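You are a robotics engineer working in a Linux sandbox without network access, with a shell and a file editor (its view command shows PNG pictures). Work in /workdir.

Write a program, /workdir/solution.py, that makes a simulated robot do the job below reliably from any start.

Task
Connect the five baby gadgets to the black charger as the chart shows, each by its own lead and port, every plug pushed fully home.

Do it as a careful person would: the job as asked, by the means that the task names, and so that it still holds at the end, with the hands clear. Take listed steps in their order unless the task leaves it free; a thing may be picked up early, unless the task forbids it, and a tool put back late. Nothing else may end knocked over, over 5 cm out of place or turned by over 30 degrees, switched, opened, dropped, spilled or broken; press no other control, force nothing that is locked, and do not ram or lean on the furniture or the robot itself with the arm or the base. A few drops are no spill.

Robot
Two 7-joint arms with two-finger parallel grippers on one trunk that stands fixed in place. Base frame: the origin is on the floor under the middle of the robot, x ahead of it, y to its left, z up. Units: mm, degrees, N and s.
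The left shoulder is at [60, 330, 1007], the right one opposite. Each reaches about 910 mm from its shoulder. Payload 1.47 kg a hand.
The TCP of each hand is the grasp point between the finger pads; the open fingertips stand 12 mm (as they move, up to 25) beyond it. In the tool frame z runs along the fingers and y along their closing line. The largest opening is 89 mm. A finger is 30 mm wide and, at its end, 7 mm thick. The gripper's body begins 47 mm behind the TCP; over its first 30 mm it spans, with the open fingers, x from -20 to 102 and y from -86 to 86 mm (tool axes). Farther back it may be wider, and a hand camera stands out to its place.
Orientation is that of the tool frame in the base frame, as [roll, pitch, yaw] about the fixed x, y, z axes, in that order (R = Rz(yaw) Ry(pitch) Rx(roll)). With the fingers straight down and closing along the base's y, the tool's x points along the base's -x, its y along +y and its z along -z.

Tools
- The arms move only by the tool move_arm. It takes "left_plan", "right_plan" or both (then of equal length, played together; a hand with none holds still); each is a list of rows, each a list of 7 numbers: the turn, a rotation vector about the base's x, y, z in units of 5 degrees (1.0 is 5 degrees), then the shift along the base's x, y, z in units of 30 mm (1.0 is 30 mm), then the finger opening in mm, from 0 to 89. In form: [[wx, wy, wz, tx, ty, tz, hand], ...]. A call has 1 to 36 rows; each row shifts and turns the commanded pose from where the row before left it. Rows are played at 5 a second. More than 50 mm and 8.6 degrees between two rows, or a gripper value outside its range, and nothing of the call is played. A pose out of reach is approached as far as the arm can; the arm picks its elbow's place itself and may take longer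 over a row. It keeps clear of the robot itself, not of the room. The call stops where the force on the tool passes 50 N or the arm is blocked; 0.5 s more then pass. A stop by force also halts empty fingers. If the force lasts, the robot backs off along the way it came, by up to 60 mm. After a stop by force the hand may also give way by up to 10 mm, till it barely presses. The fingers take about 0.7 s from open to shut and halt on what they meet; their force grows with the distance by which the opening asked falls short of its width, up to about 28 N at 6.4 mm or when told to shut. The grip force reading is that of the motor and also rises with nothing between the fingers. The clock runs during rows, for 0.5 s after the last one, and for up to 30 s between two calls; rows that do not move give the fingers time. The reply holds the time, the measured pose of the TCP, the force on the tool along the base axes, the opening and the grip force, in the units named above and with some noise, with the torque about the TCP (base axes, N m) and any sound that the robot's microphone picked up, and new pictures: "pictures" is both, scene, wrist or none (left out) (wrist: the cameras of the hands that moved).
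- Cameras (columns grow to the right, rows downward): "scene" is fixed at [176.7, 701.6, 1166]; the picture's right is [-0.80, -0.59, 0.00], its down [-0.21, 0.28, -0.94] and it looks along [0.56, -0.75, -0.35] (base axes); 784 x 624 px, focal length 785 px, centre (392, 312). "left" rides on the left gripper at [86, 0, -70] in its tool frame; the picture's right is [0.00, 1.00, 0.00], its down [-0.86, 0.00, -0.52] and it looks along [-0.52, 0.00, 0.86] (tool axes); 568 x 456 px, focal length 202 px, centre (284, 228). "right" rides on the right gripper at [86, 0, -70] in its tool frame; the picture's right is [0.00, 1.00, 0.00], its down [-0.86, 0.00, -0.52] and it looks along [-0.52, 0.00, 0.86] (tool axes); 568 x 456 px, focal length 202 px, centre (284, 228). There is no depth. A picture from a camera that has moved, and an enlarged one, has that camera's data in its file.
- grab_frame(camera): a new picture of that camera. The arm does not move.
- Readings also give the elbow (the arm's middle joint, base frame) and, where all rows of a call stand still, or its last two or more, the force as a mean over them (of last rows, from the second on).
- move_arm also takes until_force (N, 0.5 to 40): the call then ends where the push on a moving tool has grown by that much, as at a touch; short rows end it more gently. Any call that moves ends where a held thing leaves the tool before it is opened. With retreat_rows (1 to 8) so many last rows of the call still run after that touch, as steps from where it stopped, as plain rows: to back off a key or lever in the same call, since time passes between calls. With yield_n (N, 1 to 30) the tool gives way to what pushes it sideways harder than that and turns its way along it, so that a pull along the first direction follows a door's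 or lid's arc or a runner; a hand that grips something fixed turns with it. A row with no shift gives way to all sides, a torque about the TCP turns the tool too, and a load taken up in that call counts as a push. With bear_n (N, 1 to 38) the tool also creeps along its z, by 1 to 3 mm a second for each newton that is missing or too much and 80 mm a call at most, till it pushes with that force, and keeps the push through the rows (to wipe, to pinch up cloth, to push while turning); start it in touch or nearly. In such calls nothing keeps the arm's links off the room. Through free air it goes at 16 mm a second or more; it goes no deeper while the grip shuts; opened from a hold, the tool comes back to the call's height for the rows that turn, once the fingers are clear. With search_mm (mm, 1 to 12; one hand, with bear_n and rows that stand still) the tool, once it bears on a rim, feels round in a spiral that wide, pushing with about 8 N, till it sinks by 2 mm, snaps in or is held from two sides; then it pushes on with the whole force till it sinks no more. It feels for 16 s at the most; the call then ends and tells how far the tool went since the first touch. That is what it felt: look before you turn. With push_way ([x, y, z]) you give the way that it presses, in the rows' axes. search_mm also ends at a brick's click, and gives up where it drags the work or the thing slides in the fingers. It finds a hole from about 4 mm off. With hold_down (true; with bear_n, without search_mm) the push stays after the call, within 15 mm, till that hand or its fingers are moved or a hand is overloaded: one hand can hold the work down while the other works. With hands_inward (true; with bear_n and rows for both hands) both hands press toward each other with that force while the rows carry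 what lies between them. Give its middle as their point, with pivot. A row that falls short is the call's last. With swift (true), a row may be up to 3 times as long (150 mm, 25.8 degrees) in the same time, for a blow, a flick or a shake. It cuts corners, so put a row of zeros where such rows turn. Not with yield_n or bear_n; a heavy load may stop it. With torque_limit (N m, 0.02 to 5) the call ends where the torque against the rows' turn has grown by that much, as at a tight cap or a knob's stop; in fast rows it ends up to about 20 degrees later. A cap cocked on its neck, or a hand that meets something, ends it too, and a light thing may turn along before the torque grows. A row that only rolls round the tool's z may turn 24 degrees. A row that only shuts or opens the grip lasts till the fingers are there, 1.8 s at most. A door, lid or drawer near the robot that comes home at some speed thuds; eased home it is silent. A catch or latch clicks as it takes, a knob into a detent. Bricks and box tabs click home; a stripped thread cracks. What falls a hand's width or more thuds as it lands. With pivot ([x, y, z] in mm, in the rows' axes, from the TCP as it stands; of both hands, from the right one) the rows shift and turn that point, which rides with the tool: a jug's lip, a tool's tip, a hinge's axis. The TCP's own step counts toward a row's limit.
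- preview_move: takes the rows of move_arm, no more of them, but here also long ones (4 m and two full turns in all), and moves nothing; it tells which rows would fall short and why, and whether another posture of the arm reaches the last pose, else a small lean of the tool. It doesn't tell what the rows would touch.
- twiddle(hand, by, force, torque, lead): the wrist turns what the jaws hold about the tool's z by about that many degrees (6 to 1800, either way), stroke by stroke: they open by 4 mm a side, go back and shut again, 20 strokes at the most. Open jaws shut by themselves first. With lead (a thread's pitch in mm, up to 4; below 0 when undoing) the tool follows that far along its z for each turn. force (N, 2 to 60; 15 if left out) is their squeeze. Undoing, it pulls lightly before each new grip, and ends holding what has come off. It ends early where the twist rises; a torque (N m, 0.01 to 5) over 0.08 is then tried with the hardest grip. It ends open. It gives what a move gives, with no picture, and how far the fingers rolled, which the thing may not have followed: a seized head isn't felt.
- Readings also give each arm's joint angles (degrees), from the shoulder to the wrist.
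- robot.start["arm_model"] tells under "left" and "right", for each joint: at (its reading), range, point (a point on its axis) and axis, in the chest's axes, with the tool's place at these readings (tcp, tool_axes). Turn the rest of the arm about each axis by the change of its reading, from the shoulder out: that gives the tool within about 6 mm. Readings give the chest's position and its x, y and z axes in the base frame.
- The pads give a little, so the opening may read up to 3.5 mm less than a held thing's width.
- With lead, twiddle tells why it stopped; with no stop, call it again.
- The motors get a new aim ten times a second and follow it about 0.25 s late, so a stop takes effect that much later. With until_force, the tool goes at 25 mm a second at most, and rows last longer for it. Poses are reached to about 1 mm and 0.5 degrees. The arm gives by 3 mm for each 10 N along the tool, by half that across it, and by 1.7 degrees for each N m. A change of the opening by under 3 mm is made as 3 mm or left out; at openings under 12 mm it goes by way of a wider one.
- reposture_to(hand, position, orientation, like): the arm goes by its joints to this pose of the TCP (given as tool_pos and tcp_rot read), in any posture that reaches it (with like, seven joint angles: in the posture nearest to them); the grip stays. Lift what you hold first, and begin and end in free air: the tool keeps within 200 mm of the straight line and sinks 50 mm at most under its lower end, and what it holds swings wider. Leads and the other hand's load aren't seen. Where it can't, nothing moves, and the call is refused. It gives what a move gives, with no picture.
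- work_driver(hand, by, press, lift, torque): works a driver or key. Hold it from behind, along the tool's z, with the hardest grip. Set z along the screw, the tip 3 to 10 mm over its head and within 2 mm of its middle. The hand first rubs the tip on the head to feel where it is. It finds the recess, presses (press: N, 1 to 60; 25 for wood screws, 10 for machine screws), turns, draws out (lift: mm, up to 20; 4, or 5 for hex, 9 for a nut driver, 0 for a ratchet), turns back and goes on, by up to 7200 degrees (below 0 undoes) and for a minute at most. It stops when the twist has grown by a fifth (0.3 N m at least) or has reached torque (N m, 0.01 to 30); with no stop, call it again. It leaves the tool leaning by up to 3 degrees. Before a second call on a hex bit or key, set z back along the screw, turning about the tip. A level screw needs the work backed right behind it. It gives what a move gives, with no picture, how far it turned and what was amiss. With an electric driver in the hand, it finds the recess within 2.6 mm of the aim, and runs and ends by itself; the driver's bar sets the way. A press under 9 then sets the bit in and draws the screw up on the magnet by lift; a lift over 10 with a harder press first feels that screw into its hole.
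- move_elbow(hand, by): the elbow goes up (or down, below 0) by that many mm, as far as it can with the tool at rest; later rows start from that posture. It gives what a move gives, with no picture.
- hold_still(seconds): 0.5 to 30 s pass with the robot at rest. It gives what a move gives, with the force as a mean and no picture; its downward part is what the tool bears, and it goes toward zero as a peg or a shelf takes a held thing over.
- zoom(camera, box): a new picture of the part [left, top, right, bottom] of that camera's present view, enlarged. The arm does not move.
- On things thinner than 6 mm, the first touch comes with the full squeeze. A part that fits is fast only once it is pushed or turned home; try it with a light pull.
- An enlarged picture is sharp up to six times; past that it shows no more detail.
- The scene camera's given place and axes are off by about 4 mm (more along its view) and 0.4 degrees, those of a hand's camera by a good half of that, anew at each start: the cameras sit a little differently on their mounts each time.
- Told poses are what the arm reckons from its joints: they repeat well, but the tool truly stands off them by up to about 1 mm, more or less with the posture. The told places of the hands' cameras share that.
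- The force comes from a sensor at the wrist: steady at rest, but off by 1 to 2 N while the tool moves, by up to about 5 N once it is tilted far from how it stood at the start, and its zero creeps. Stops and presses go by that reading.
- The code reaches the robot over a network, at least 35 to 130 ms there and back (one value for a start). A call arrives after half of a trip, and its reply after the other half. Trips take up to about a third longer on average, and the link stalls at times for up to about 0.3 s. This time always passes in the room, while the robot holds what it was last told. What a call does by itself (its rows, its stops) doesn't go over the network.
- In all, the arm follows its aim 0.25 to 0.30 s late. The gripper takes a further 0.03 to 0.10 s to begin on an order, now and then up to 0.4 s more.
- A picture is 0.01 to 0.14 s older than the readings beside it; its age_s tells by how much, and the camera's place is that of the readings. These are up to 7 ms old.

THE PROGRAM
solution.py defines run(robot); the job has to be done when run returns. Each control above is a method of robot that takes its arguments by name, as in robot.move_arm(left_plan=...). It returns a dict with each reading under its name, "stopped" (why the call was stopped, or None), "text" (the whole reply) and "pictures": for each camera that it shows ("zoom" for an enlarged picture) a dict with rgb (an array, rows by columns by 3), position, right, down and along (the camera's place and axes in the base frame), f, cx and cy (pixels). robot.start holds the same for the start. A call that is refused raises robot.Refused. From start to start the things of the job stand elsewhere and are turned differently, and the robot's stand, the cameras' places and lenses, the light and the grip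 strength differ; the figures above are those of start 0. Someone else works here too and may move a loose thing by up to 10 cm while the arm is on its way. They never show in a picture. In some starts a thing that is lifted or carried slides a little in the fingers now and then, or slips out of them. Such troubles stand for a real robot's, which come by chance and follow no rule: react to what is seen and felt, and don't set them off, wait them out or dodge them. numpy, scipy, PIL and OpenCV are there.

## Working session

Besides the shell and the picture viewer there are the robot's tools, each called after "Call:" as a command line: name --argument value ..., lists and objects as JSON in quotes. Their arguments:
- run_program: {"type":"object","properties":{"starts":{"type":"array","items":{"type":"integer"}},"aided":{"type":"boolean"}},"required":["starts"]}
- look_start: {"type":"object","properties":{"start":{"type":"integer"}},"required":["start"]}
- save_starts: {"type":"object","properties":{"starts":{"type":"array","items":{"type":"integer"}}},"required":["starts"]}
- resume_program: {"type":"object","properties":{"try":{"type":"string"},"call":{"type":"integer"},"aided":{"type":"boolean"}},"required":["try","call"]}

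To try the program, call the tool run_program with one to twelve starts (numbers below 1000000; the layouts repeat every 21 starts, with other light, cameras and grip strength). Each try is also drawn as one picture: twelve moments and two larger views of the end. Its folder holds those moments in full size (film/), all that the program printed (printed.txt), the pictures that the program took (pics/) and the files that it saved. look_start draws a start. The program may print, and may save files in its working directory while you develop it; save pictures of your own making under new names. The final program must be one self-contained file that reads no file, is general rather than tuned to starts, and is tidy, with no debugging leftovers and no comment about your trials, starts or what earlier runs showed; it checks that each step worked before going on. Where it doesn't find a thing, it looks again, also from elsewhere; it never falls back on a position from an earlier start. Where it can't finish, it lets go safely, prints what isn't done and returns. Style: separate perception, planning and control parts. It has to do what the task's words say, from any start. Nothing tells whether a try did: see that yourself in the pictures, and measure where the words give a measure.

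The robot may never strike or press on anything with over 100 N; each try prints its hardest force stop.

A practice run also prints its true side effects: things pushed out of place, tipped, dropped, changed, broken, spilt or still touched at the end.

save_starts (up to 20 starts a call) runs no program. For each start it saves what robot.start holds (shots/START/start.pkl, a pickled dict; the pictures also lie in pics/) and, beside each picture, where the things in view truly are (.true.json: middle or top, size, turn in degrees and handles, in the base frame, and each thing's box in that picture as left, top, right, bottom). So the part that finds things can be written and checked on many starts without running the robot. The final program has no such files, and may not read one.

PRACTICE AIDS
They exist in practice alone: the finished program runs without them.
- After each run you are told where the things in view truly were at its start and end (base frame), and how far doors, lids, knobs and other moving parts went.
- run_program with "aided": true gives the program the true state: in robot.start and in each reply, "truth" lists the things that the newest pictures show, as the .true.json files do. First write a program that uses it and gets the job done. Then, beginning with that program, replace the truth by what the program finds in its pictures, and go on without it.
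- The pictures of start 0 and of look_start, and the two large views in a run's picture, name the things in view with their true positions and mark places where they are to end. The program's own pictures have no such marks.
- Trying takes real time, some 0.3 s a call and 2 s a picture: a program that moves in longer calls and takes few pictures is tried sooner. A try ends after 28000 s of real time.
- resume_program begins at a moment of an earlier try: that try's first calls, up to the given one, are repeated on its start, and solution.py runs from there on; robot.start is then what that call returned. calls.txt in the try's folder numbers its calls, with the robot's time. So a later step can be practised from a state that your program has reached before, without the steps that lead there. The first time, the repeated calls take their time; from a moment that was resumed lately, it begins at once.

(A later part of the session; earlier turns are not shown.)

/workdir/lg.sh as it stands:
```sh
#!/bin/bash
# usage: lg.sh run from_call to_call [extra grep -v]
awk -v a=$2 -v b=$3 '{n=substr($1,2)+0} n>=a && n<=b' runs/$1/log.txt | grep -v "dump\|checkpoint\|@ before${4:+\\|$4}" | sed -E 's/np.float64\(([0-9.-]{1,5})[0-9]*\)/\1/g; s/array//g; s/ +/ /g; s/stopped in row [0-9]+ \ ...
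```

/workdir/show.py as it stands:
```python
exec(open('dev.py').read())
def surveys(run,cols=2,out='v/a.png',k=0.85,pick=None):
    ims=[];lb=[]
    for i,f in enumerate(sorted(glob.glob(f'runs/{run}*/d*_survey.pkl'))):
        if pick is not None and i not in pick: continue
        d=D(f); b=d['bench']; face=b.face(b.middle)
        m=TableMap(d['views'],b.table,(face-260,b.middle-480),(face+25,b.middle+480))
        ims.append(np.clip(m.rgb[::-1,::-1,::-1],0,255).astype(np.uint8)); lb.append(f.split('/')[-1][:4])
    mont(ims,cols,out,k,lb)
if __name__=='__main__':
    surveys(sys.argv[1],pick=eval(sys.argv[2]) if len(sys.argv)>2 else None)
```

```bash
cd /workdir && ./lg.sh 015_start16 161 245 "fits\|better\|order\|adv\|aim" | cut -c1-250 | head -30; python show.py 015_start16 "[0,5,6,8]"; cp v/a.png v/b.png; python show.py 015_start5 "[0,1,4,5,6,11,20,21]"
```

```text
[161 229s] pick large yellow plug right 0.0
[169 246s] touch True -0.54 [-0.7 0. 0.7] ([622.4, 59.8, 768.7, -91.9, 4. , 8. ]), opening=30.83, cost=4.0)
[172 248s] held 18.8 was [6.3 0. -24.5 0. -4.6 -8.5] is [6.3 0. -24.5 -0. -4.5 -8.4] 0.95
[173 250s] press stopped the held thing left the tool; the commanded pose is now the measured one
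[173 250s] PRINT yellow lead: the right hand was stopped
[184 266s] survey ly[636, 63, -88]19 sy[636, 357, 87]15 lb[577, -129, -93]17 sb[565, 292, 93]13 lg[543, 202, 111]17 sg[593, -211, -98]13 lr[558, -185, 76]18 sr[535, -477, -90]14 lp[519, 34, 90]18 sp[524, -408, -89]14
[185 266s] pick Drag yellow left [625.7 233.4] [-30 20] [626.2 238.9 765.9 273.9 0. 4. ]
[191 282s] touch True 0.31 [-0.1 0. 0.4] ([626.2, 238.8, 765.9, 273.7, 0. , 4. ]), opening=16.41, cost=2.0)
[193 284s] cord 2.8
[206 300s] survey ly[627, 85, -76]19 sy[621, 375, 76]14 lb[577, -129, -94]17 sb[565, 293, 93]13 lg[543, 202, 111]17 sg[593, -211, -98]13 lr[558, -185, 76]18 sr[535, -477, -91]13 lp[519, 34, 90]17 sp[524, -408, -91]13
[208 304s] pick Drag blue right [576.7 -51.6] [-75 20] [578.9 -57.9 764.9 -265.8 0. 0. ]
[214 317s] touch True 0.71 [-0.5 0.3 0.4] ([579.9, -57.8, 764.9, -265.9, 0. , 0. ]), opening=16.0, cost=0.0)
[216 319s] cord 3.6
[229 333s] survey ly[627, 85, -75]18 sy[622, 374, 76]14 lb[524, -116, -83]17 sb[566, 297, 98]13 lg[540, 205, 99]17 sg[593, -211, -98]13 lr[558, -185, 77]18 sr[535, -477, -90]14 lp[516, 34, 90]18 sp[524, -408, -89]14
[231 337s] preview right right hand would fall short: row 8, 9 (row 8: joint 7 at its end (1 is at the shoulder); short by 32.0 mm and 0.0 degrees; another posture of the arm reaches the last pose)
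[233 338s] preview left left hand would fall short: row 5, 6, 7, 8 (row 5: the arm is stretched; short by 48.0 mm and 7.0 degrees; another posture of the arm reaches the last pose)
[234 338s] preview right right hand would fall short: row 10, 11, 12, 13, 14 (row 10: joint 7 at its end (1 is at the shoulder); short by 16.0 mm and 21.0 degrees; another posture of the arm reaches the last pose)
[234 338s] PRINT red lead: neither arm reaches it
[239 341s] survey ly[627, 85, -75]18 sy[621, 375, 75]15 lb[525, -117, -86]18 sb[566, 297, 98]13 lg[540, 204, 99]17 sg[593, -211, -98]14 lr[559, -185, 76]17 sr[535, -477, -90]13 lp[516, 34, 89]18 sp[524, -407, -91]13
[241 344s] preview right right hand would fall short: row 8, 9 (row 8: joint 7 at its end (1 is at the shoulder); short by 15.0 mm and 1.0 degrees; another posture of the arm reaches the last pose)
[243 346s] preview left left hand would fall short: row 5, 6, 7, 8 (row 5: the arm is stretched; short by 46.0 mm and 7.0 degrees; another posture of the arm reaches the last pose)
[244 346s] preview right right hand would fall short: row 10, 11, 12, 13, 14 (row 10: joint 7 at its end (1 is at the shoulder); short by 15.0 mm and 21.0 degrees; another posture of the arm reaches the last pose)
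[244 346s] PRINT red lead: neither arm reaches it
```

View /workdir/v/a.png

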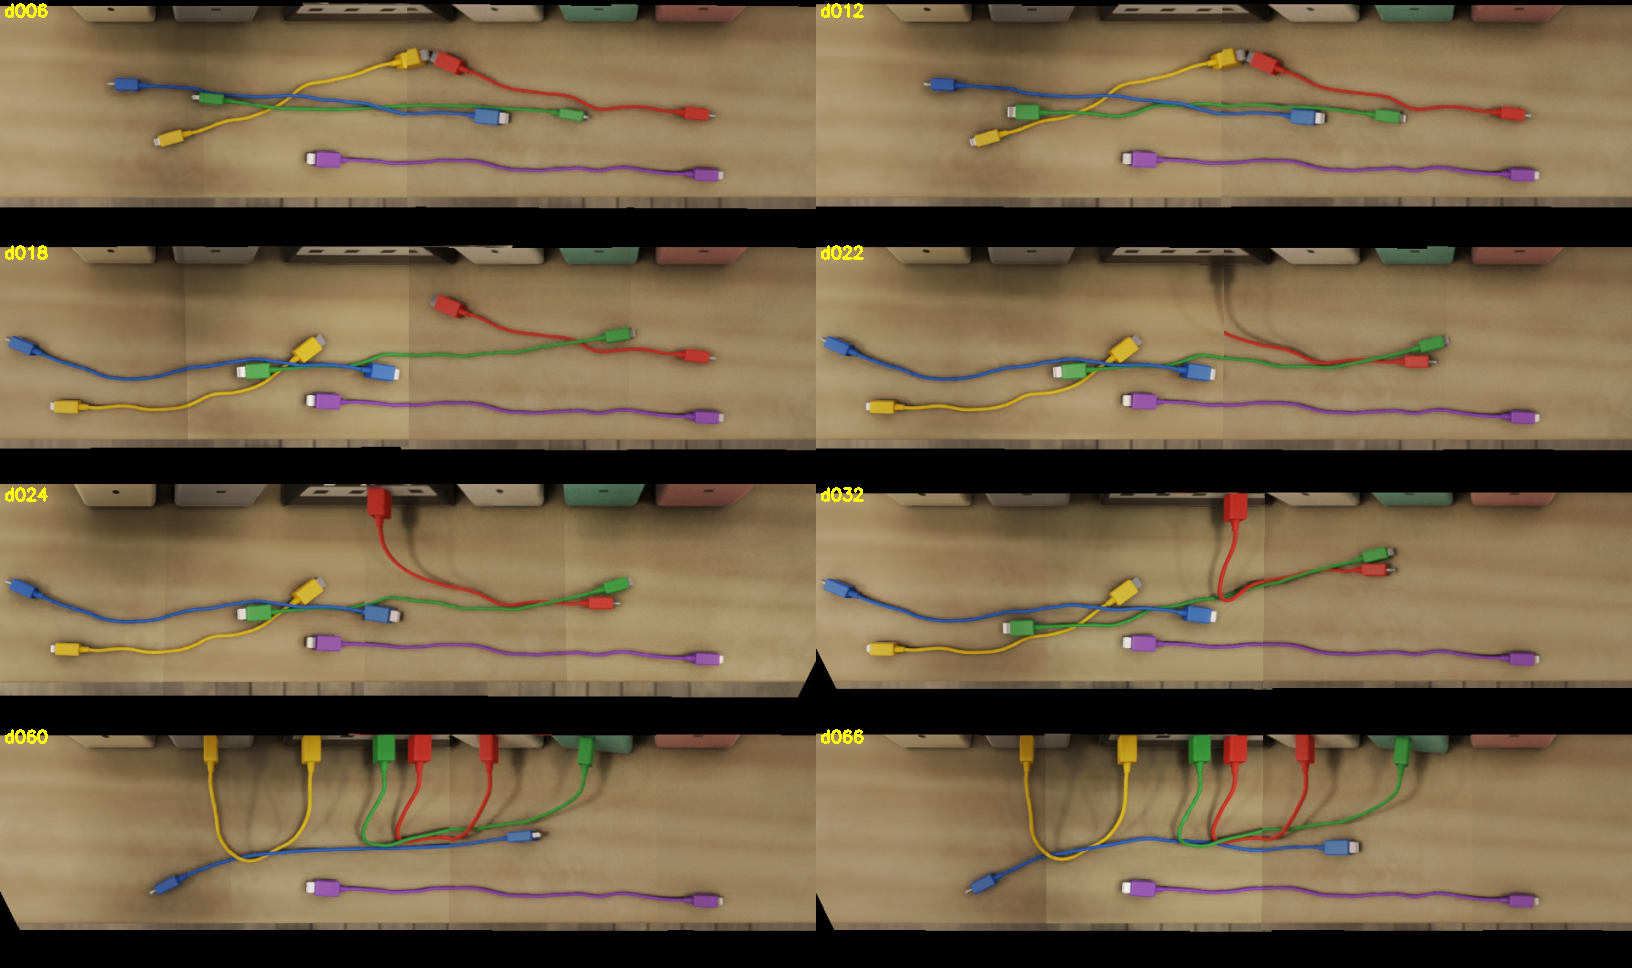

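```bash
cd /workdir && ./lg.sh 015_start5 59 91 "better\|order" | cut -c1-200; ./lg.sh 015_start5 196 215 "better\|order\|survey" | cut -c1-220;  ./lg.sh 015_start5 559 589 "better\|order\|survey" | cut -c1-200; ./lg.sh 015_start5 630 673 "better\|order" | cut -c1-220
```

```text
[59 74s] pick small green plug right 0.0
[61 79s] fits 0.82 s1 [577.6, -161.7, 745.8, -98.7, 0.1, -0.1] 0.76 l1 [578.2, -159.1, 747.5, -98.9, -0.3, -0.2]
[63 81s] fits 0.75 s1 [578.0, -161.4, 746.3, -98.7, -0.3, 0.3] 0.67 l1 [578.1, -160.9, 745.0, -98.6, -2.1, 0.7]
[66 83s] roll right [577.2 -166.9 771.8 -278.7 0. 0. ] [556.8 -163.8 764.8 -278.7 0. -54. ]
[82 112s] short left [528.3 283.5 1009.6 0. -5. 0. ] [27.2 -1.4 -10.2 0. 0. -0. ] None [0.3 -0.1 0.1] [-2.1 8.4 8. 100.6 -0.7 76.1 -174. ]
[82 112s] short right [528.5 -216.5 1009.6 -360. -5. 0. ] [-10.3 16.4 -27. 22.7 2.7 0.2] None [0. -0.2 0.2] [154.9 -3.3 -138.1 111. -2.4 68.8 175. ]
[83 112s] reposture left [-2.4 2.7 8. 105.8 0. 76.4 -174.4] 112.5
[84 120s] reposture right [176.4 -5.3 -162.6 103. -0.3 76.9 -166. ] 120.1
[85 124s] reposture right [7.8 4.9 5.6 103.3 0.7 76.7 -166.9] 124.1
[90 126s] survey ly[644, 34, -76]20 sy[552, 309, 105]15 lb[577, -59, -94]17 sb[615, 362, 87]14 lg[582, 263, 90]17 sg[578, -158, -97]14 lr[639, -17, 69]18 sr[581, -304, -95]14 lp[527, 127, 90]17 sp[509
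[91 126s] pick Drag green right [581.8 -111.5] [45 -180] [582.9 -116.9 764.3 -277.7 0. 0. ]
[196 276s] pick small red plug right 0.0
[199 287s] fits 0.86 s0 [573.2, -193.9, 746.2, -90.2, 0.9, 2.7] 0.64 s1 [573.3, -192.2, 747.7, -87.6, 2.0, 11.4]
[201 288s] fits 0.84 s0 [573.2, -194.4, 745.3, -90.1, 0.2, 1.6] 0.49 s1 [572.2, -194.1, 745.3, -90.6, -4.2, -0.3]
[201 288s] PRINT red lead: there is no room for the fingers
[208 294s] PRINT red lead: neither arm reaches it
[215 302s] pick Drag red right [570.8 -95.5] [60 80] [573.7 -100.6 764.3 -264. 0. 0. ]
[559 751s] pick small blue plug left 0.0
[561 757s] fits 0.81 s1 [527.8, 315.0, 746.7, 115.3, -0.3, -2.4] 0.78 l1 [529.0, 312.7, 748.4, 115.8, -0.1, -1.7]
[563 758s] fits 0.77 s1 [528.0, 314.9, 747.0, 116.2, -1.4, -0.3] 0.73 l1 [528.2, 314.5, 745.6, 116.2, -3.4, 0.1]
[566 761s] roll left [525.6 319.8 771.8 296.2 0. 0. ] [507.6 310.9 764.8 296.2 -0. 54. ]
[583 797s] reposture left [12.3 2.9 -7. 105.6 0.9 76.5 -174.8] 797.4
[589 800s] pick small blue plug left 0.0
[630 846s] pick large blue plug left 360.0
[633 854s] fits 0.83 l0 [569.4, -3.1, 746.9, 270.2, -1.4, 0.4] 0.42 l1 [566.9, -0.3, 748.3, 270.3, -0.4, 3.6]
[635 856s] fits 0.81 l0 [569.3, -3.4, 746.6, 270.5, -2.2, 0.3] 0.45 l1 [572.2, -1.7, 745.6, 272.9, -3.6, 6.1]
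[638 861s] touch True 4.34 [0.1 -0.4 0.3] ([569.3, 3.7, 765.3, 270.5, 4. , 0. ]), opening=30.0, cost=8.485)
[641 863s] held 17.6 was [5.5 0. -24.3 0. -6.6 0. ] is [4.4 -0. -25.7 0. -7.6 -0. ] 0.57
[644 869s] carry stopped [579.5 46.1 820.3 299.1 5.3 -0.3] [-3. -2.2 -0.6] 18.5 UF
[645 870s] carry stopped [580.6 48.3 821.3 302.8 5.9 -0.3] [-2.8 -2.2 -0.6] 18.5 UF
[646 873s] PRINT blue lead: its lead caught on something
[656 883s] not seen at home small red plug
[656 883s] survey lb[562, 22, -91]15 sr[674, -43, -37]21 lp[523, 127, 85]17 sp[508, -316, -94]14
[656 883s] PRINT red lead: there is no room for the fingers
[661 885s] survey lb[563, 21, -91]16 sr[675, -49, -46]19 lp[524, 127, 89]17 sp[509, -316, -93]14
[661 885s] PRINT red lead: there is no room for the fingers
[666 887s] survey lb[563, 20, -91]15 sr[673, -37, -41]22 lp[523, 128, 86]18 sp[509, -316, -94]14
[666 887s] PRINT red lead: there is no room for the fingers
[671 889s] survey lb[563, 22, -92]15 sr[674, -44, -40]20 lp[523, 127, 87]18 sp[509, -315, -93]14
[673 892s] pick large blue plug left 360.0
```

```bash
cd /workdir && ls && wc -l src/* && cat build.py && cat ed.py && cat src/p0_geometry.py
```

```text
an1.py
an2.py
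base0.py
base1.py
build.py
cal1.py
dev.py
ed.py
ev.py
forces.py
inits.py
kin.py
lg.sh
mont.py
pa.py
pics
runs
shots
show.py
solution.py
src
src_v1
src_v2
st.py
start0
t.py
t_held.py
t_plan.py
util.py
v
x1.py
x2.py
x3.py
   57 src/devtail.py
  100 src/p0_geometry.py
  211 src/p1_perception.py
  280 src/p2_scene.py
  496 src/p3_planning.py
  341 src/p4_control.py
  440 src/p5_job.py
 1925 total
import sys,glob,re
core=''.join(open(f).read() for f in sorted(glob.glob('src/p[0-9]*.py')))
a=sys.argv[1:]
if a and a[0]=='final':
    out=''.join(l for l in core.splitlines(True) if not l.rstrip().endswith('#DEV'))
    out=re.sub(r'(?m)^( *)\S.*  #DEV (.*)$',r'\1\2',out)
    assert 'DEV' not in out and 'note(' not in out and 'dump(' not in out
else:
    res='None'
    if len(a)>=2:
        res=[l for l in open(f'runs/{a[0]}/states.txt') if l.split()[0]==a[1]][0].split(' ',1)[1]
    out=core+open('src/devtail.py').read()+f'\nRESUME={res}\n'
    if len(a)>=3: out+=open(a[2]).read()
compile(out,'solution.py','exec'); open('solution.py','w').write(out); print(len(out.splitlines()),'lines')
def edit(p,*pairs):
    s=open('src/'+p).read()
    for a,b in zip(pairs[::2],pairs[1::2]):
        assert s.count(a)==1,(p,s.count(a),a[:70]); s=s.replace(a,b)
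    open('src/'+p,'w').write(s)
def between(p,a,b,new):
    s=open('src/'+p).read(); i=s.index(a); j=s.index(b,i) if b else len(s)
    open('src/'+p,'w').write(s[:i]+new+s[j:])
"""Connects five gadgets to a charger, each by the lead and the port that the chart names.

Units are mm, degrees and N. A pose is (x, y, z, yaw, tilt, roll). In a hand's own frame x points
the way a held plug points, y along the closing line and z up the fingers; in a plug's own frame
x points to its metal tip and z up.
"""
from dataclasses import dataclass, field
from itertools import permutations, product

import cv2
import numpy as np
from scipy.optimize import least_squares, linear_sum_assignment
from scipy.spatial import cKDTree
from scipy.spatial.transform import Rotation


# ---------------------------------------------------------------------------------------------
# Geometry and dimensions
# ---------------------------------------------------------------------------------------------

TOOL_TO_HAND = np.diag([-1.0, 1.0, -1.0])
CAMERA_MOUNT = np.array([[0.0, 0.8563, 0.5165, -85.5],
                         [1.0, 0.0, 0.0, 0.0],
                         [0.0, 0.5165, -0.8563, 70.0],
                         [0.0, 0.0, 0.0, 1.0]])
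PICTURE_SIZE = np.array([568, 456])
WIDE_OPEN = 89.0
FINGER_REACH = 24.7
FINGER_HALF_WIDTH = 15.0
FINGER_THICKNESS = 7.0

PLUG_LENGTH = 28.0
PLUG_THICKNESS = 12.0
PLUG_WIDTH = {"large": 18.0, "small": 14.0}
PLUG_ROUNDING = 1.8
CORD_THICKNESS = 4.0
SLEEVE_THICKNESS = 7.2
SOCKET_HEIGHT = 37.0
PORT_PITCH = 38.0
SOCKET_SIZE = {"port": (13.0, 5.5), "flat": (9.0, 3.4), "round": (6.3, 6.3)}
TIP_LENGTH = {"port": 9.0, "flat": 6.5, "round": 10.0}


@dataclass(frozen=True)
class Shape:
    """A plug's body, as it lies."""
    size: str
    on_side: bool = False

    @property
    def width(self):
        return PLUG_THICKNESS if self.on_side else PLUG_WIDTH[self.size]

    @property
    def height(self):
        return PLUG_WIDTH[self.size] if self.on_side else PLUG_THICKNESS


class Setback(Exception):
    """A step did not work out; the job may try it again."""


def frame(x=0.0, y=0.0, z=0.0, yaw=0.0, tilt=0.0, roll=0.0):
    matrix = np.eye(4)
    matrix[:3, :3] = Rotation.from_euler("ZXY", [yaw, roll, -tilt], degrees=True).as_matrix()
    matrix[:3, 3] = x, y, z
    return matrix


def unwrap(angle, near, period=360.0):
    return near + (angle - near + period / 2) % period - period / 2


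def pose_of(matrix, near_yaw=0.0):
    yaw, roll, pitch = Rotation.from_matrix(matrix[:3, :3]).as_euler("ZXY", degrees=True)
    return np.array([*matrix[:3, 3], unwrap(yaw, near_yaw), -pitch, roll])


def shifted(pose, x=0.0, y=0.0, z=0.0, yaw=0.0, tilt=0.0, roll=0.0):
    return np.asarray(pose, float) + [x, y, z, yaw, tilt, roll]


def advanced(pose, ahead, up=0.0):
    """The pose, moved level along its own heading, and up."""
    return shifted(pose, *(ahead * frame(yaw=pose[3])[:2, 0]), up)


def transform(matrix, points):
    return np.asarray(points, float) @ matrix[:3, :3].T + matrix[:3, 3]


def unit(vectors):
    return vectors / np.linalg.norm(vectors, axis=-1, keepdims=True)


def disc(diameter):
    size = int(diameter) // 2 * 2 + 1
    return cv2.getStructuringElement(cv2.MORPH_ELLIPSE, (size, size))
```

```bash
cd /workdir && cat src/p1_perception.py
```

```text
# ---------------------------------------------------------------------------------------------
# Perception: pictures and outlines
# ---------------------------------------------------------------------------------------------

# Hue, half width of the hue window, least saturation.
LEAD_COLOURS = {"yellow": (46, 12, 0.62), "red": (0, 13, 0.55), "green": (116, 30, 0.30),
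                "blue": (220, 18, 0.33), "purple": (282, 32, 0.28)}
# Mixes of red, green and blue that are high on a lead of that colour and low on all around it.
COLOUR_CONTRAST = {"yellow": (0.1, 0.9, -1.0), "red": (1.0, -1.0, 0.0), "green": (-0.8, 1.0, -0.2),
                   "blue": (-0.8, -0.2, 1.0), "purple": (0.2, -1.0, 0.8)}


@dataclass
class View:
    """A picture with the frames of its camera and of the hand that carries it."""
    rgb: np.ndarray
    camera: np.ndarray
    hand: np.ndarray
    focal: float
    centre: np.ndarray

    @classmethod
    def from_picture(cls, picture, correction):
        told = np.eye(4)
        axes = np.column_stack([picture["right"], picture["down"], picture["along"]])
        told[:3, :3] = Rotation.from_matrix(axes).as_matrix()
        told[:3, 3] = picture["position"]
        hand = told @ np.linalg.inv(CAMERA_MOUNT)
        return cls(np.asarray(picture["rgb"]), hand @ correction @ CAMERA_MOUNT, hand,
                   float(picture["f"]), np.array([picture["cx"], picture["cy"]], float))

    @property
    def eye(self):
        return self.camera[:3, 3]

    def from_hand(self):
        """The same view, in the hand's own frame."""
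        return View(self.rgb, np.linalg.inv(self.hand) @ self.camera, np.eye(4), self.focal, self.centre)

    def depth(self, points):
        return (np.asarray(points, float) - self.eye) @ self.camera[:3, 2]

    def project(self, points):
        local = (np.asarray(points, float) - self.eye) @ self.camera[:3, :3]
        return self.centre + self.focal * local[..., :2] / np.maximum(local[..., 2:], 1.0)

    def shows(self, points, margin=2):
        pixels = self.project(points)
        return np.all((pixels > margin) & (pixels < PICTURE_SIZE - margin), axis=-1)

    def ray(self, pixels):
        slopes = (np.asarray(pixels, float) - self.centre) / self.focal
        return slopes @ self.camera[:3, :2].T + self.camera[:3, 2]

    def on_plane(self, pixels, axis, level):
        """Where the pixels' rays meet the plane on which the given coordinate equals level."""
        rays = self.ray(pixels)
        return self.eye + rays * ((level - self.eye[axis]) / rays[..., axis])[..., None]

    def smooth(self, sigma=0.9):
        return cv2.GaussianBlur(self.rgb.astype(np.float32), (0, 0), sigma)


def sample(image, pixels):
    spots = (pixels - 0.5).astype(np.float32)
    return cv2.remap(image, spots[..., 0], spots[..., 1], cv2.INTER_LINEAR, borderMode=cv2.BORDER_REPLICATE)


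def triangulate(sightings):
    """The point nearest to the rays of (view, pixel) pairs."""
    across = [np.eye(3) - np.outer(ray, ray) for ray in (unit(v.ray(pixel)) for v, pixel in sightings)]
    return np.linalg.solve(sum(across), sum(a @ v.eye for a, (v, _) in zip(across, sightings)))


def colour_masks(rgb, leniency=1.0):
    hue, saturation, value = cv2.split(cv2.cvtColor(rgb.astype(np.float32) / 255, cv2.COLOR_RGB2HSV))
    masks = {}
    for colour, (middle, window, least) in LEAD_COLOURS.items():
        masks[colour] = ((np.abs(unwrap(hue, middle) - middle) < window) & (saturation > least * leniency)
                         & (saturation * value > 0.2 * least * leniency))
    return masks


def colour_field(view, colour):
    """An image that steps down at the outline of a plug of that colour."""
    rgb = view.smooth(1.2)
    return rgb @ np.float32(COLOUR_CONTRAST[colour]) / (0.5 * rgb.max(axis=2) + 50)


def darkness_field(view):
    return -np.log(view.smooth(1.2).max(axis=2) + 40)


def match_edges(view, image, points, tangents, outward, reach):
    """Looks across each model edge for the image's steepest step down, within reach (mm)."""
    pixels = view.project(points)
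    along = unit(view.project(points + 0.1 * tangents) - pixels)
    normals = np.stack([-along[:, 1], along[:, 0]], axis=1)
    normals *= np.sign(np.sum((view.project(points + 0.1 * outward) - pixels) * normals, axis=1))[:, None]
    scale = view.focal / view.depth(points)
    offsets = np.linspace(-reach, reach, 81)[None, :] * scale[:, None]
    profiles = sample(image, pixels[:, None] + normals[:, None] * offsets[..., None])
    drop = -np.gradient(profiles, axis=1) / (offsets[:, 1:2] - offsets[:, :1])
    best = np.argmax(drop * (1 - 0.4 * np.linspace(-1, 1, 81) ** 2), axis=1)
    rows = np.arange(len(best))
    strength = drop[rows, best] * (view.shows(points, 4) & (best > 0) & (best < 80))
    weights = np.clip(strength / max(0.5 * np.percentile(strength, 80), 0.008) - 0.25, 0, 1)
    return pixels + normals * offsets[rows, best][:, None], normals / scale[:, None], weights


def fit_outline(edges_from, views, images, pose, spread, reaches, start=None):
    """Fits a rigid body's pose to its outline in the views, staying within about spread of pose.

    edges_from(eye) gives the body's outline as seen from there, in the body's frame. Returns the
    pose and the share of the outline that the pictures bear out.
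    """
    expected = np.asarray(pose, float)
    pose = expected if start is None else start
    for reach in reaches:
        body = frame(*pose)
        matches = []
        for view, image in zip(views, images):
            points, tangents, outward = edges_from(transform(np.linalg.inv(body), view.eye))
            matches.append((view, points, *match_edges(view, image, transform(body, points),
                                                       tangents @ body[:3, :3].T, outward @ body[:3, :3].T, reach)))

        def gaps(candidate):
            moved = frame(*candidate)
            return np.concatenate([np.sum((view.project(transform(moved, points)) - found) * normals, axis=1)
                                   for view, points, found, normals, _ in matches])

        weights = np.concatenate([match[-1] for match in matches])
        for _ in range(4):
            gap = gaps(pose)
            trust = weights / (1 + (gap / (0.2 * reach)) ** 2) / 0.4 ** 2
            slope = np.column_stack([(gaps(pose + step) - gap) / 0.01 for step in 0.01 * np.eye(6)])
            prior = 1 / np.asarray(spread, float) ** 2
            pose = pose - np.linalg.solve(slope.T @ (slope * trust[:, None]) + np.diag(prior),
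                                          slope.T @ (trust * gap) + prior * (pose - expected))
    return pose, float(np.mean(np.exp(-(gaps(pose) / 0.35) ** 2) * (weights > 0.2)))


def points_along(segments, count):
    """Spreads points over (start, end, outward) segments; gives them with tangents and outward ways."""
    start, end, outward = (np.repeat(np.array(part, float), count, axis=0) for part in zip(*segments))
    share = np.tile((np.arange(count) + 0.5) / count, len(segments))[:, None]
    return start + share * (end - start), unit(end - start), outward


def finger_outline(opening):
    """The edges that the two wide open fingers show to their own camera."""
    segments = []
    for side in (1, -1):
        pad, end = side * opening / 2, -10.4
        back = pad + side * FINGER_THICKNESS
        segments += [((-15, pad + 3 * side, end), (-15, pad + 6 * side, end), (0, 0, -1)),
                     ((-15, back, end + 7), (-15, back, end + 1), (0, side, 0)),
                     ((10, pad, end - 1), (-11, pad, end - 1), (0, -side, 0)),
                     ((15.4, pad, end + 28), (15.4, pad, end + 7), (0, -side, 0))]
    return lambda eye: points_along(segments, 12)


def plug_outline(shape):
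    """The outline of a plug's body, a box with rounded edges."""
    half = np.array([PLUG_LENGTH, shape.width, shape.height]) / 2 - PLUG_ROUNDING

    def edges_from(eye):
        segments = []
        for axis, run in enumerate(np.eye(3)):
            first, second = np.eye(3)[[(axis + 1) % 3, (axis + 2) % 3]]
            for a, b in ((first, second), (first, -second), (-first, second), (-first, -second)):
                middle = (a + b) * half
                for normal in unit(np.cross(run, middle - eye)) * np.array([[1], [-1]]):
                    if normal @ a >= 0 and normal @ b >= 0:
                        centre = middle + PLUG_ROUNDING * normal
                        segments.append((centre - run * half, centre + run * half, normal))
        return points_along(segments, 16)
    return edges_from


def held_outline(shape):
    """The front and rear edges of a gripped plug; its sides blur with their images in the pads."""
    def edges_from(eye):
        points, tangents, outward = plug_outline(shape)(eye)
        clear = (np.abs(tangents[:, 1]) > 0.9) & ((points[:, 0] > 0) | (np.abs(points[:, 1]) > SLEEVE_THICKNESS / 2))
        return points[clear], tangents[clear], outward[clear]
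    return edges_from


def socket_outline(kind):
    """The rim of a socket's opening, in a frame whose x runs into it."""
    wide, high = np.array(SOCKET_SIZE[kind]) / 2
    if kind == "round":
        turn = np.radians(np.arange(0, 361, 30))
        corners = np.column_stack([0 * turn, wide * np.cos(turn), high * np.sin(turn)])
    else:
        corners = np.array([(0, wide, high), (0, -wide, high), (0, -wide, -high), (0, wide, -high), (0, wide, high)])
    segments = [(a, b, unit(a + b)) for a, b in zip(corners, corners[1:])]
    return lambda eye: points_along(segments, 48 // len(segments))


def camera_correction(view, opening):
    """How a hand's camera sits off its told place, from the fingers in its picture; None if unclear."""
    view = view.from_hand()
    image = darkness_field(view)
    fits = [fit_outline(finger_outline(opening), [view], [image], np.zeros(6), (4, 3, 4, 0.2, 0.05, 0.2),
                        (3, 2, 1, 0.8), start=np.array([0, 0, height, 0, 0, 0.0])) for height in (-3, 0, 3)]
    pose, support = max(fits, key=lambda fit: fit[1])
    return np.linalg.inv(frame(*pose)) if support > 0.55 else None
```

```bash
cd /workdir && cat src/p2_scene.py
```

```text
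# ---------------------------------------------------------------------------------------------
# Perception: leads and plugs
# ---------------------------------------------------------------------------------------------

WOOD = np.float32([150, 126, 90])


@dataclass
class Sighting:
    """A plug as it lies on the table."""
    colour: str
    pose: np.ndarray
    breadth: float


class TableMap:
    """Where each lead lies, from above, at one cell a millimetre."""

    def __init__(self, views, table, low, high):
        self.table = table
        self.origin = np.array(low, float)
        xs, ys = np.meshgrid(np.arange(low[0], high[0]), np.arange(low[1], high[1]), indexing="ij")
        points = np.stack([xs, ys, np.full(xs.shape, table + 5.0)], axis=-1)
        distance = np.array([np.where(view.shows(points), view.depth(points) / view.focal
                                      * np.linalg.norm(points - view.eye, axis=-1), np.inf) for view in views])
        self.views, self.source = views, distance.argmin(axis=0)
        self.rgb = np.zeros((*xs.shape, 3), np.float32)
        for index, view in enumerate(views):
            part = (self.source == index) & np.isfinite(distance[index])
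            if part.any():
                blur = max(0.5, 0.4 * view.focal / (view.eye[2] - table))
                colours = sample(view.smooth(blur), view.project(points))[part]
                self.rgb[part] = colours * WOOD / np.median(colours, axis=0)
        self.masks = colour_masks(self.rgb)
        for colour, mask in self.masks.items():
            _, labels, stats, _ = cv2.connectedComponentsWithStats(mask.astype(np.uint8))
            self.masks[colour] = mask & (stats[:, cv2.CC_STAT_AREA] > 20)[labels]

    def points(self, colour):
        return np.argwhere(self.masks[colour]) + self.origin

    def cord_near(self, colour, point):
        """The middle and the yaw of the piece of bare cord next to a point; None if there is none."""
        points = self.points(colour)
        distances = np.linalg.norm(points - point, axis=1)
        if distances.min(initial=np.inf) > 15:
            return None
        piece = points[np.linalg.norm(points - points[distances.argmin()], axis=1) < 15]
        if len(piece) < 40:
            return None
        spread, axes = np.linalg.eigh(np.cov(piece.T))
        return (piece.mean(axis=0), np.degrees(np.arctan2(axes[1, 1], axes[0, 1]))) if spread[0] < 7 else None

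    def shadows(self, sighting, point):
        """Whether the sighting is where a thing held up at that point shows in the map."""
        return any(np.linalg.norm(view.on_plane(view.project(point), 2, self.table + 5)[:2] - sighting.pose[:2]) < 18
                   for view in self.views if view.shows(point))

    def shows(self, colour, point):
        """Whether any of the pictures has that colour at a point of the room."""
        return any(colour_masks(sample(view.smooth(1.5), view.project(point)[None, None]), 0.8)[colour].any()
                   for view in self.views if view.shows(point))

    def cover(self, mask, centre, yaw, along, across):
        """The share of a rectangle, given in axes at centre turned by yaw, that the mask covers."""
        u, v = np.meshgrid(np.arange(*along), np.arange(*across))
        cells = transform(frame(*centre, 0, yaw), np.stack([u, v, 0 * u], axis=-1))[..., :2] - self.origin
        return float(cv2.remap(mask.astype(np.float32), cells[..., 1].astype(np.float32),
                               cells[..., 0].astype(np.float32), cv2.INTER_LINEAR).mean())

    def plugs(self, colour):
        """Every plug of that colour: a stout patch with a cord at one end."""
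        mask = self.masks[colour]
        others = np.any([m for c, m in self.masks.items() if c != colour], axis=0)
        bridged = cv2.morphologyEx(mask.astype(np.uint8), cv2.MORPH_CLOSE, disc(15)) > 0
        solid = cv2.morphologyEx((mask | (bridged & others)).astype(np.uint8), cv2.MORPH_CLOSE, disc(3))
        for contour in cv2.findContours(solid, cv2.RETR_CCOMP, cv2.CHAIN_APPROX_SIMPLE)[0]:
            if cv2.contourArea(contour) < 450:
                cv2.drawContours(solid, [contour], -1, 1, -1)
        count, labels, stats, _ = cv2.connectedComponentsWithStats(cv2.morphologyEx(solid, cv2.MORPH_OPEN, disc(11)))
        found = []
        for label in range(1, count):
            if not 200 < stats[label, cv2.CC_STAT_AREA] < 1300:
                continue
            cells = np.argwhere(labels == label)
            spread, axes = np.linalg.eigh(np.cov(cells.T))
            centre = cells.mean(axis=0) + self.origin
            yaw = np.degrees(np.arctan2(axes[1, 1], axes[0, 1]))
            half = np.sqrt(3 * spread[1])
            if self.cover(solid, centre, yaw, (half + 4, half + 22), (-7, 8)) > \
                    self.cover(solid, centre, yaw, (-half - 22, -half - 4), (-7, 8)):
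                yaw += 180
            pose = np.array([*centre, self.table + PLUG_THICKNESS / 2, unwrap(yaw, 0), 0, 0])
            found.append(Sighting(colour, pose, np.sqrt(12 * spread[0])))
        return found


def table_height(left, right):
    """The level at which the leads in two pictures, taken side by side, fall on one another."""
    masks = [colour_masks(view.smooth(0.6)) for view in (left, right)]
    levels = np.arange(right.eye[2] - 520, right.eye[2] - 200)
    agreement = np.zeros(len(levels))
    for colour in LEAD_COLOURS:
        stout = [cv2.GaussianBlur(mask[colour].astype(np.float32), (0, 0), 2.0) ** 2 for mask in masks]
        rows, columns = np.nonzero(stout[0] > 0.1)
        pixels = np.column_stack([columns, rows])[None] + 0.5
        for index, level in enumerate(levels if len(rows) else ()):
            points = left.on_plane(pixels, 2, level)
            agreement[index] += np.sum(stout[0][rows, columns] * right.shows(points)
                                       * sample(stout[1], right.project(points)))
    return levels[agreement.argmax()] - PLUG_THICKNESS / 2 if agreement.max() > 20 else None


def fit_lying_plug(views, sighting, sizes):
    """The shape and exact pose of a plug near the sighting, and how well the pictures bear it out."""
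    images = [colour_field(view, sighting.colour) for view in views]
    x, y, z, yaw, _, _ = sighting.pose
    fits = []
    for shape in (Shape(size, on_side) for size in sizes for on_side in (False, True)):
        resting = (x, y, z + (shape.height - PLUG_THICKNESS) / 2, yaw, 0, 0)
        fits.append((shape, *fit_outline(plug_outline(shape), views, images, resting,
                                         (8, 8, 1.5, 15, 3, 6), (5, 3, 2, 1.2, 0.8))))
    note("  fits", *[f"{u:.2f} {s.size[0]}{int(s.on_side)} {p.round(1).tolist()}" for s, p, u in sorted(fits, key=lambda fit: -fit[2])[:2]])  #DEV
    return max(fits, key=lambda fit: fit[2] - 0.05 * fit[0].on_side)


def fit_held_plug(view, colour, shape, expected, square):
    """A gripped plug's pose in the hand, and how well the picture bears it out."""
    return fit_outline(held_outline(shape), [view.from_hand()], [colour_field(view, colour)], expected,
                       (1, 0.05, 1, 0.1, 2, 1 if square else 6), (3, 1.5, 1, 0.7))


def lies_across(view, colour, shape, pose):
    """Whether another lead hides part of a plug, and so lies on top of it."""
    corners = np.array([(x, y, z) for x in (-0.4, 0.6) for y in (-0.35, 0.35) for z in (0, 0.4)])
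    corners = transform(frame(*pose), corners * (PLUG_LENGTH, shape.width, shape.height))
    inside = np.zeros(view.rgb.shape[:2], np.uint8)
    cv2.fillConvexPoly(inside, cv2.convexHull(view.project(corners).astype(np.int32)), 1)
    others = np.any([mask for c, mask in colour_masks(view.smooth(1.5)).items() if c != colour], axis=0)
    return others[inside > 0].sum() > 0.06 * inside.sum()


# ---------------------------------------------------------------------------------------------
# Perception: sockets, labels and the chart
# ---------------------------------------------------------------------------------------------

@dataclass(eq=False)
class Socket:
    position: np.ndarray
    kind: str
    label: np.ndarray = None


def dark_spots(view, table):
    """Small dark patches on a plain ground that would be the size of a socket at its height."""
    value = view.smooth(0.7).max(axis=2)
    scale = view.focal / (view.eye[2] - table) / 1.25
    ground = cv2.morphologyEx(value, cv2.MORPH_CLOSE, np.ones((int(11 * scale) | 1,) * 2, np.uint8))
    darkness = 1 - value / np.maximum(ground, 1)
    dark = ((darkness > 0.4) & (ground > 50)).astype(np.uint8)
    count, labels, stats, centres = cv2.connectedComponentsWithStats(dark)
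    spots = []
    for label in range(1, count):
        left, top, wide, high, area = stats[label]
        point = view.on_plane(centres[label] + 0.5, 2, table + SOCKET_HEIGHT)
        scale = view.focal / max(view.depth(point), 1)
        rim = int(2.5 * scale) + 2
        if min(left, top) < rim or left + wide + rim > value.shape[1] or top + high + rim > value.shape[0]:
            continue
        if not (4.5 < wide / scale < 17 and 1.2 < high / scale < 10 and area > 0.5 * wide * high):
            continue
        box = np.s_[top - rim:top + high + rim, left - rim:left + wide + rim]
        own = (labels[box] == label).astype(np.uint8)
        ring = cv2.dilate(own, disc(2 * rim)) > cv2.dilate(own, disc(rim))
        if np.mean(darkness[box][ring] > 0.3) < 0.04:
            spots.append((centres[label] + 0.5, point, wide / scale, high / scale))
    return spots


def find_sockets(views, table):
    """The sockets that two or more of the views agree on, from the robot's left to its right."""
    spots = [(view, *spot) for view in views for spot in dark_spots(view, table)]
    sockets = []
    while spots:
        near = [np.linalg.norm(spot[2] - spots[0][2]) < 10 for spot in spots]
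        group = [spot for spot, close in zip(spots, near) if close]
        spots = [spot for spot, close in zip(spots, near) if not close]
        if np.ptp([spot[0].eye[1] for spot in group]) < 50:
            continue
        position = triangulate([spot[:2] for spot in group])
        if abs(position[2] - table - SOCKET_HEIGHT) > 7:
            continue
        view, _, _, wide, high = min(group, key=lambda spot: abs(spot[0].eye[1] - position[1]))
        kind = "round" if wide < 1.65 * high else "port" if wide > 11.3 else "flat"
        sockets.append(Socket(position, kind, face_text(view, position)))
    return sorted(sockets, key=lambda socket: -socket.position[1])


def refine_socket(view, socket, yaw):
    """The socket's exact place on its gadget's face, or None if the picture doesn't show it near there."""
    image = darkness_field(view)
    fits = []
    for up, aside in product((0, -4, -8), (0, 4, -4, 8, -8, 12, -12)):
        expected = (*(socket.position + (0, aside, up)), yaw, 0, 0)
        fits.append(fit_outline(socket_outline(socket.kind), [view], [image], expected,
                                (0.05, 3, 2, 0.05, 0.05, 0.05), (2.5, 1.5, 0.8, 0.6)))
        if fits[-1][1] > 0.85:
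            break
    pose, support = max(fits, key=lambda fit: fit[1])
    note("  socket", len(fits), pose[:3] - socket.position, support)  #DEV
    # Its height can't have changed: if it seems lower, then the gadget stands nearer.
    height = np.clip(pose[2], socket.position[2] - 1.5, socket.position[2] + 1.5)
    return view.on_plane(view.project(pose[:3]), 2, height) if support > 0.6 else None


def ink_of(picture):
    """How strongly each pixel belongs to dark writing."""
    grey = picture.max(axis=2)
    return 1 - grey / np.maximum(cv2.morphologyEx(grey, cv2.MORPH_CLOSE, np.ones((15, 15), np.uint8)), 1)


def cropped_word(ink):
    strokes = np.abs(np.diff(ink, axis=1)).sum(axis=1)
    rows = np.flatnonzero(strokes >= 0.45 * strokes.max())
    peaks = ink[rows[0]:rows[-1] + 1].max(axis=0)
    columns = np.flatnonzero(peaks >= 0.55 * np.percentile(peaks, 80))
    return ink[max(rows[0] - 4, 0):rows[-1] + 5, columns[0]:columns[-1] + 1]


def face_text(view, position):
    """The strip of a gadget's face that bears its name."""
    across, up = np.meshgrid(np.arange(48, -48, -0.3), np.arange(34, 9, -0.3))
    return ink_of(sample(view.smooth(0.5), view.project(position + np.stack([0 * up, across, up], axis=-1))))


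def word_likeness(word, strip):
    """How well a word from the chart matches somewhere on a strip, at whatever size."""
    scores = [0.0]
    for width in np.arange(0.6, 0.92, 0.008) * strip.shape[1]:
        for stretch in (0.85, 1.0, 1.15):
            height = min(stretch * width * word.shape[0] / word.shape[1], strip.shape[0])
            template = cv2.resize(word, (int(width), max(int(height), 1)))
            scores.append(cv2.matchTemplate(strip, template, cv2.TM_CCOEFF_NORMED).max())
    return max(scores)


def read_chart(view):
    """The chart's rows from the top: each lead's colour and its gadget's name. None if unclear."""
    rgb = view.smooth(0.6)
    value = rgb.max(axis=2)
    paper = (value - rgb.min(axis=2) < 0.33 * value) & (value > 0.55 * np.percentile(value, 90))
    bars = []
    for colour, mask in colour_masks(rgb, 0.85).items():
        count, labels, stats, _ = cv2.connectedComponentsWithStats(mask.astype(np.uint8))
        best = None
        for label in np.flatnonzero((stats[:, 2] > 50) & (stats[:, 2] > 4 * stats[:, 3])):
            own = (labels == label).astype(np.uint8)
            ring = cv2.dilate(own, disc(9)) > cv2.dilate(own, disc(5))
            if label and paper[ring].mean() > 0.55 and (best is None or stats[label, 4] > stats[best, 4]):
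                best = label
        if best is None:
            return None
        pixels = np.argwhere(labels == best)[:, ::-1] + 0.5
        first, last = pixels[:, 0].min(), pixels[:, 0].max()
        ends = [(end, pixels[np.abs(pixels[:, 0] - end) < 0.08 * (last - first), 1].mean()) for end in (last, first)]
        bars.append((colour, ends))
    # The hand cameras ride upside down, so the chart's top row is the picture's lowest.
    bars.sort(key=lambda bar: -bar[1][0][1])
    flat = np.float32([(end, 0.27 * row) for row in range(len(bars)) for end in (0, 1)])
    seen = np.float32([end for _, ends in bars for end in ends])
    homography, _ = cv2.findHomography(flat, seen)
    if homography is None or np.abs(cv2.perspectiveTransform(flat[None], homography) - seen).max() > 4:
        return None
    rows = []
    for row, (colour, _) in enumerate(bars):
        patch = np.stack(np.meshgrid(np.arange(1.03, 2.09, 0.004), 0.27 * row + np.arange(-0.15, 0.06, 0.004)), -1)
        rows.append((colour, cropped_word(ink_of(sample(rgb, cv2.perspectiveTransform(patch, homography))))))
    return rows
```

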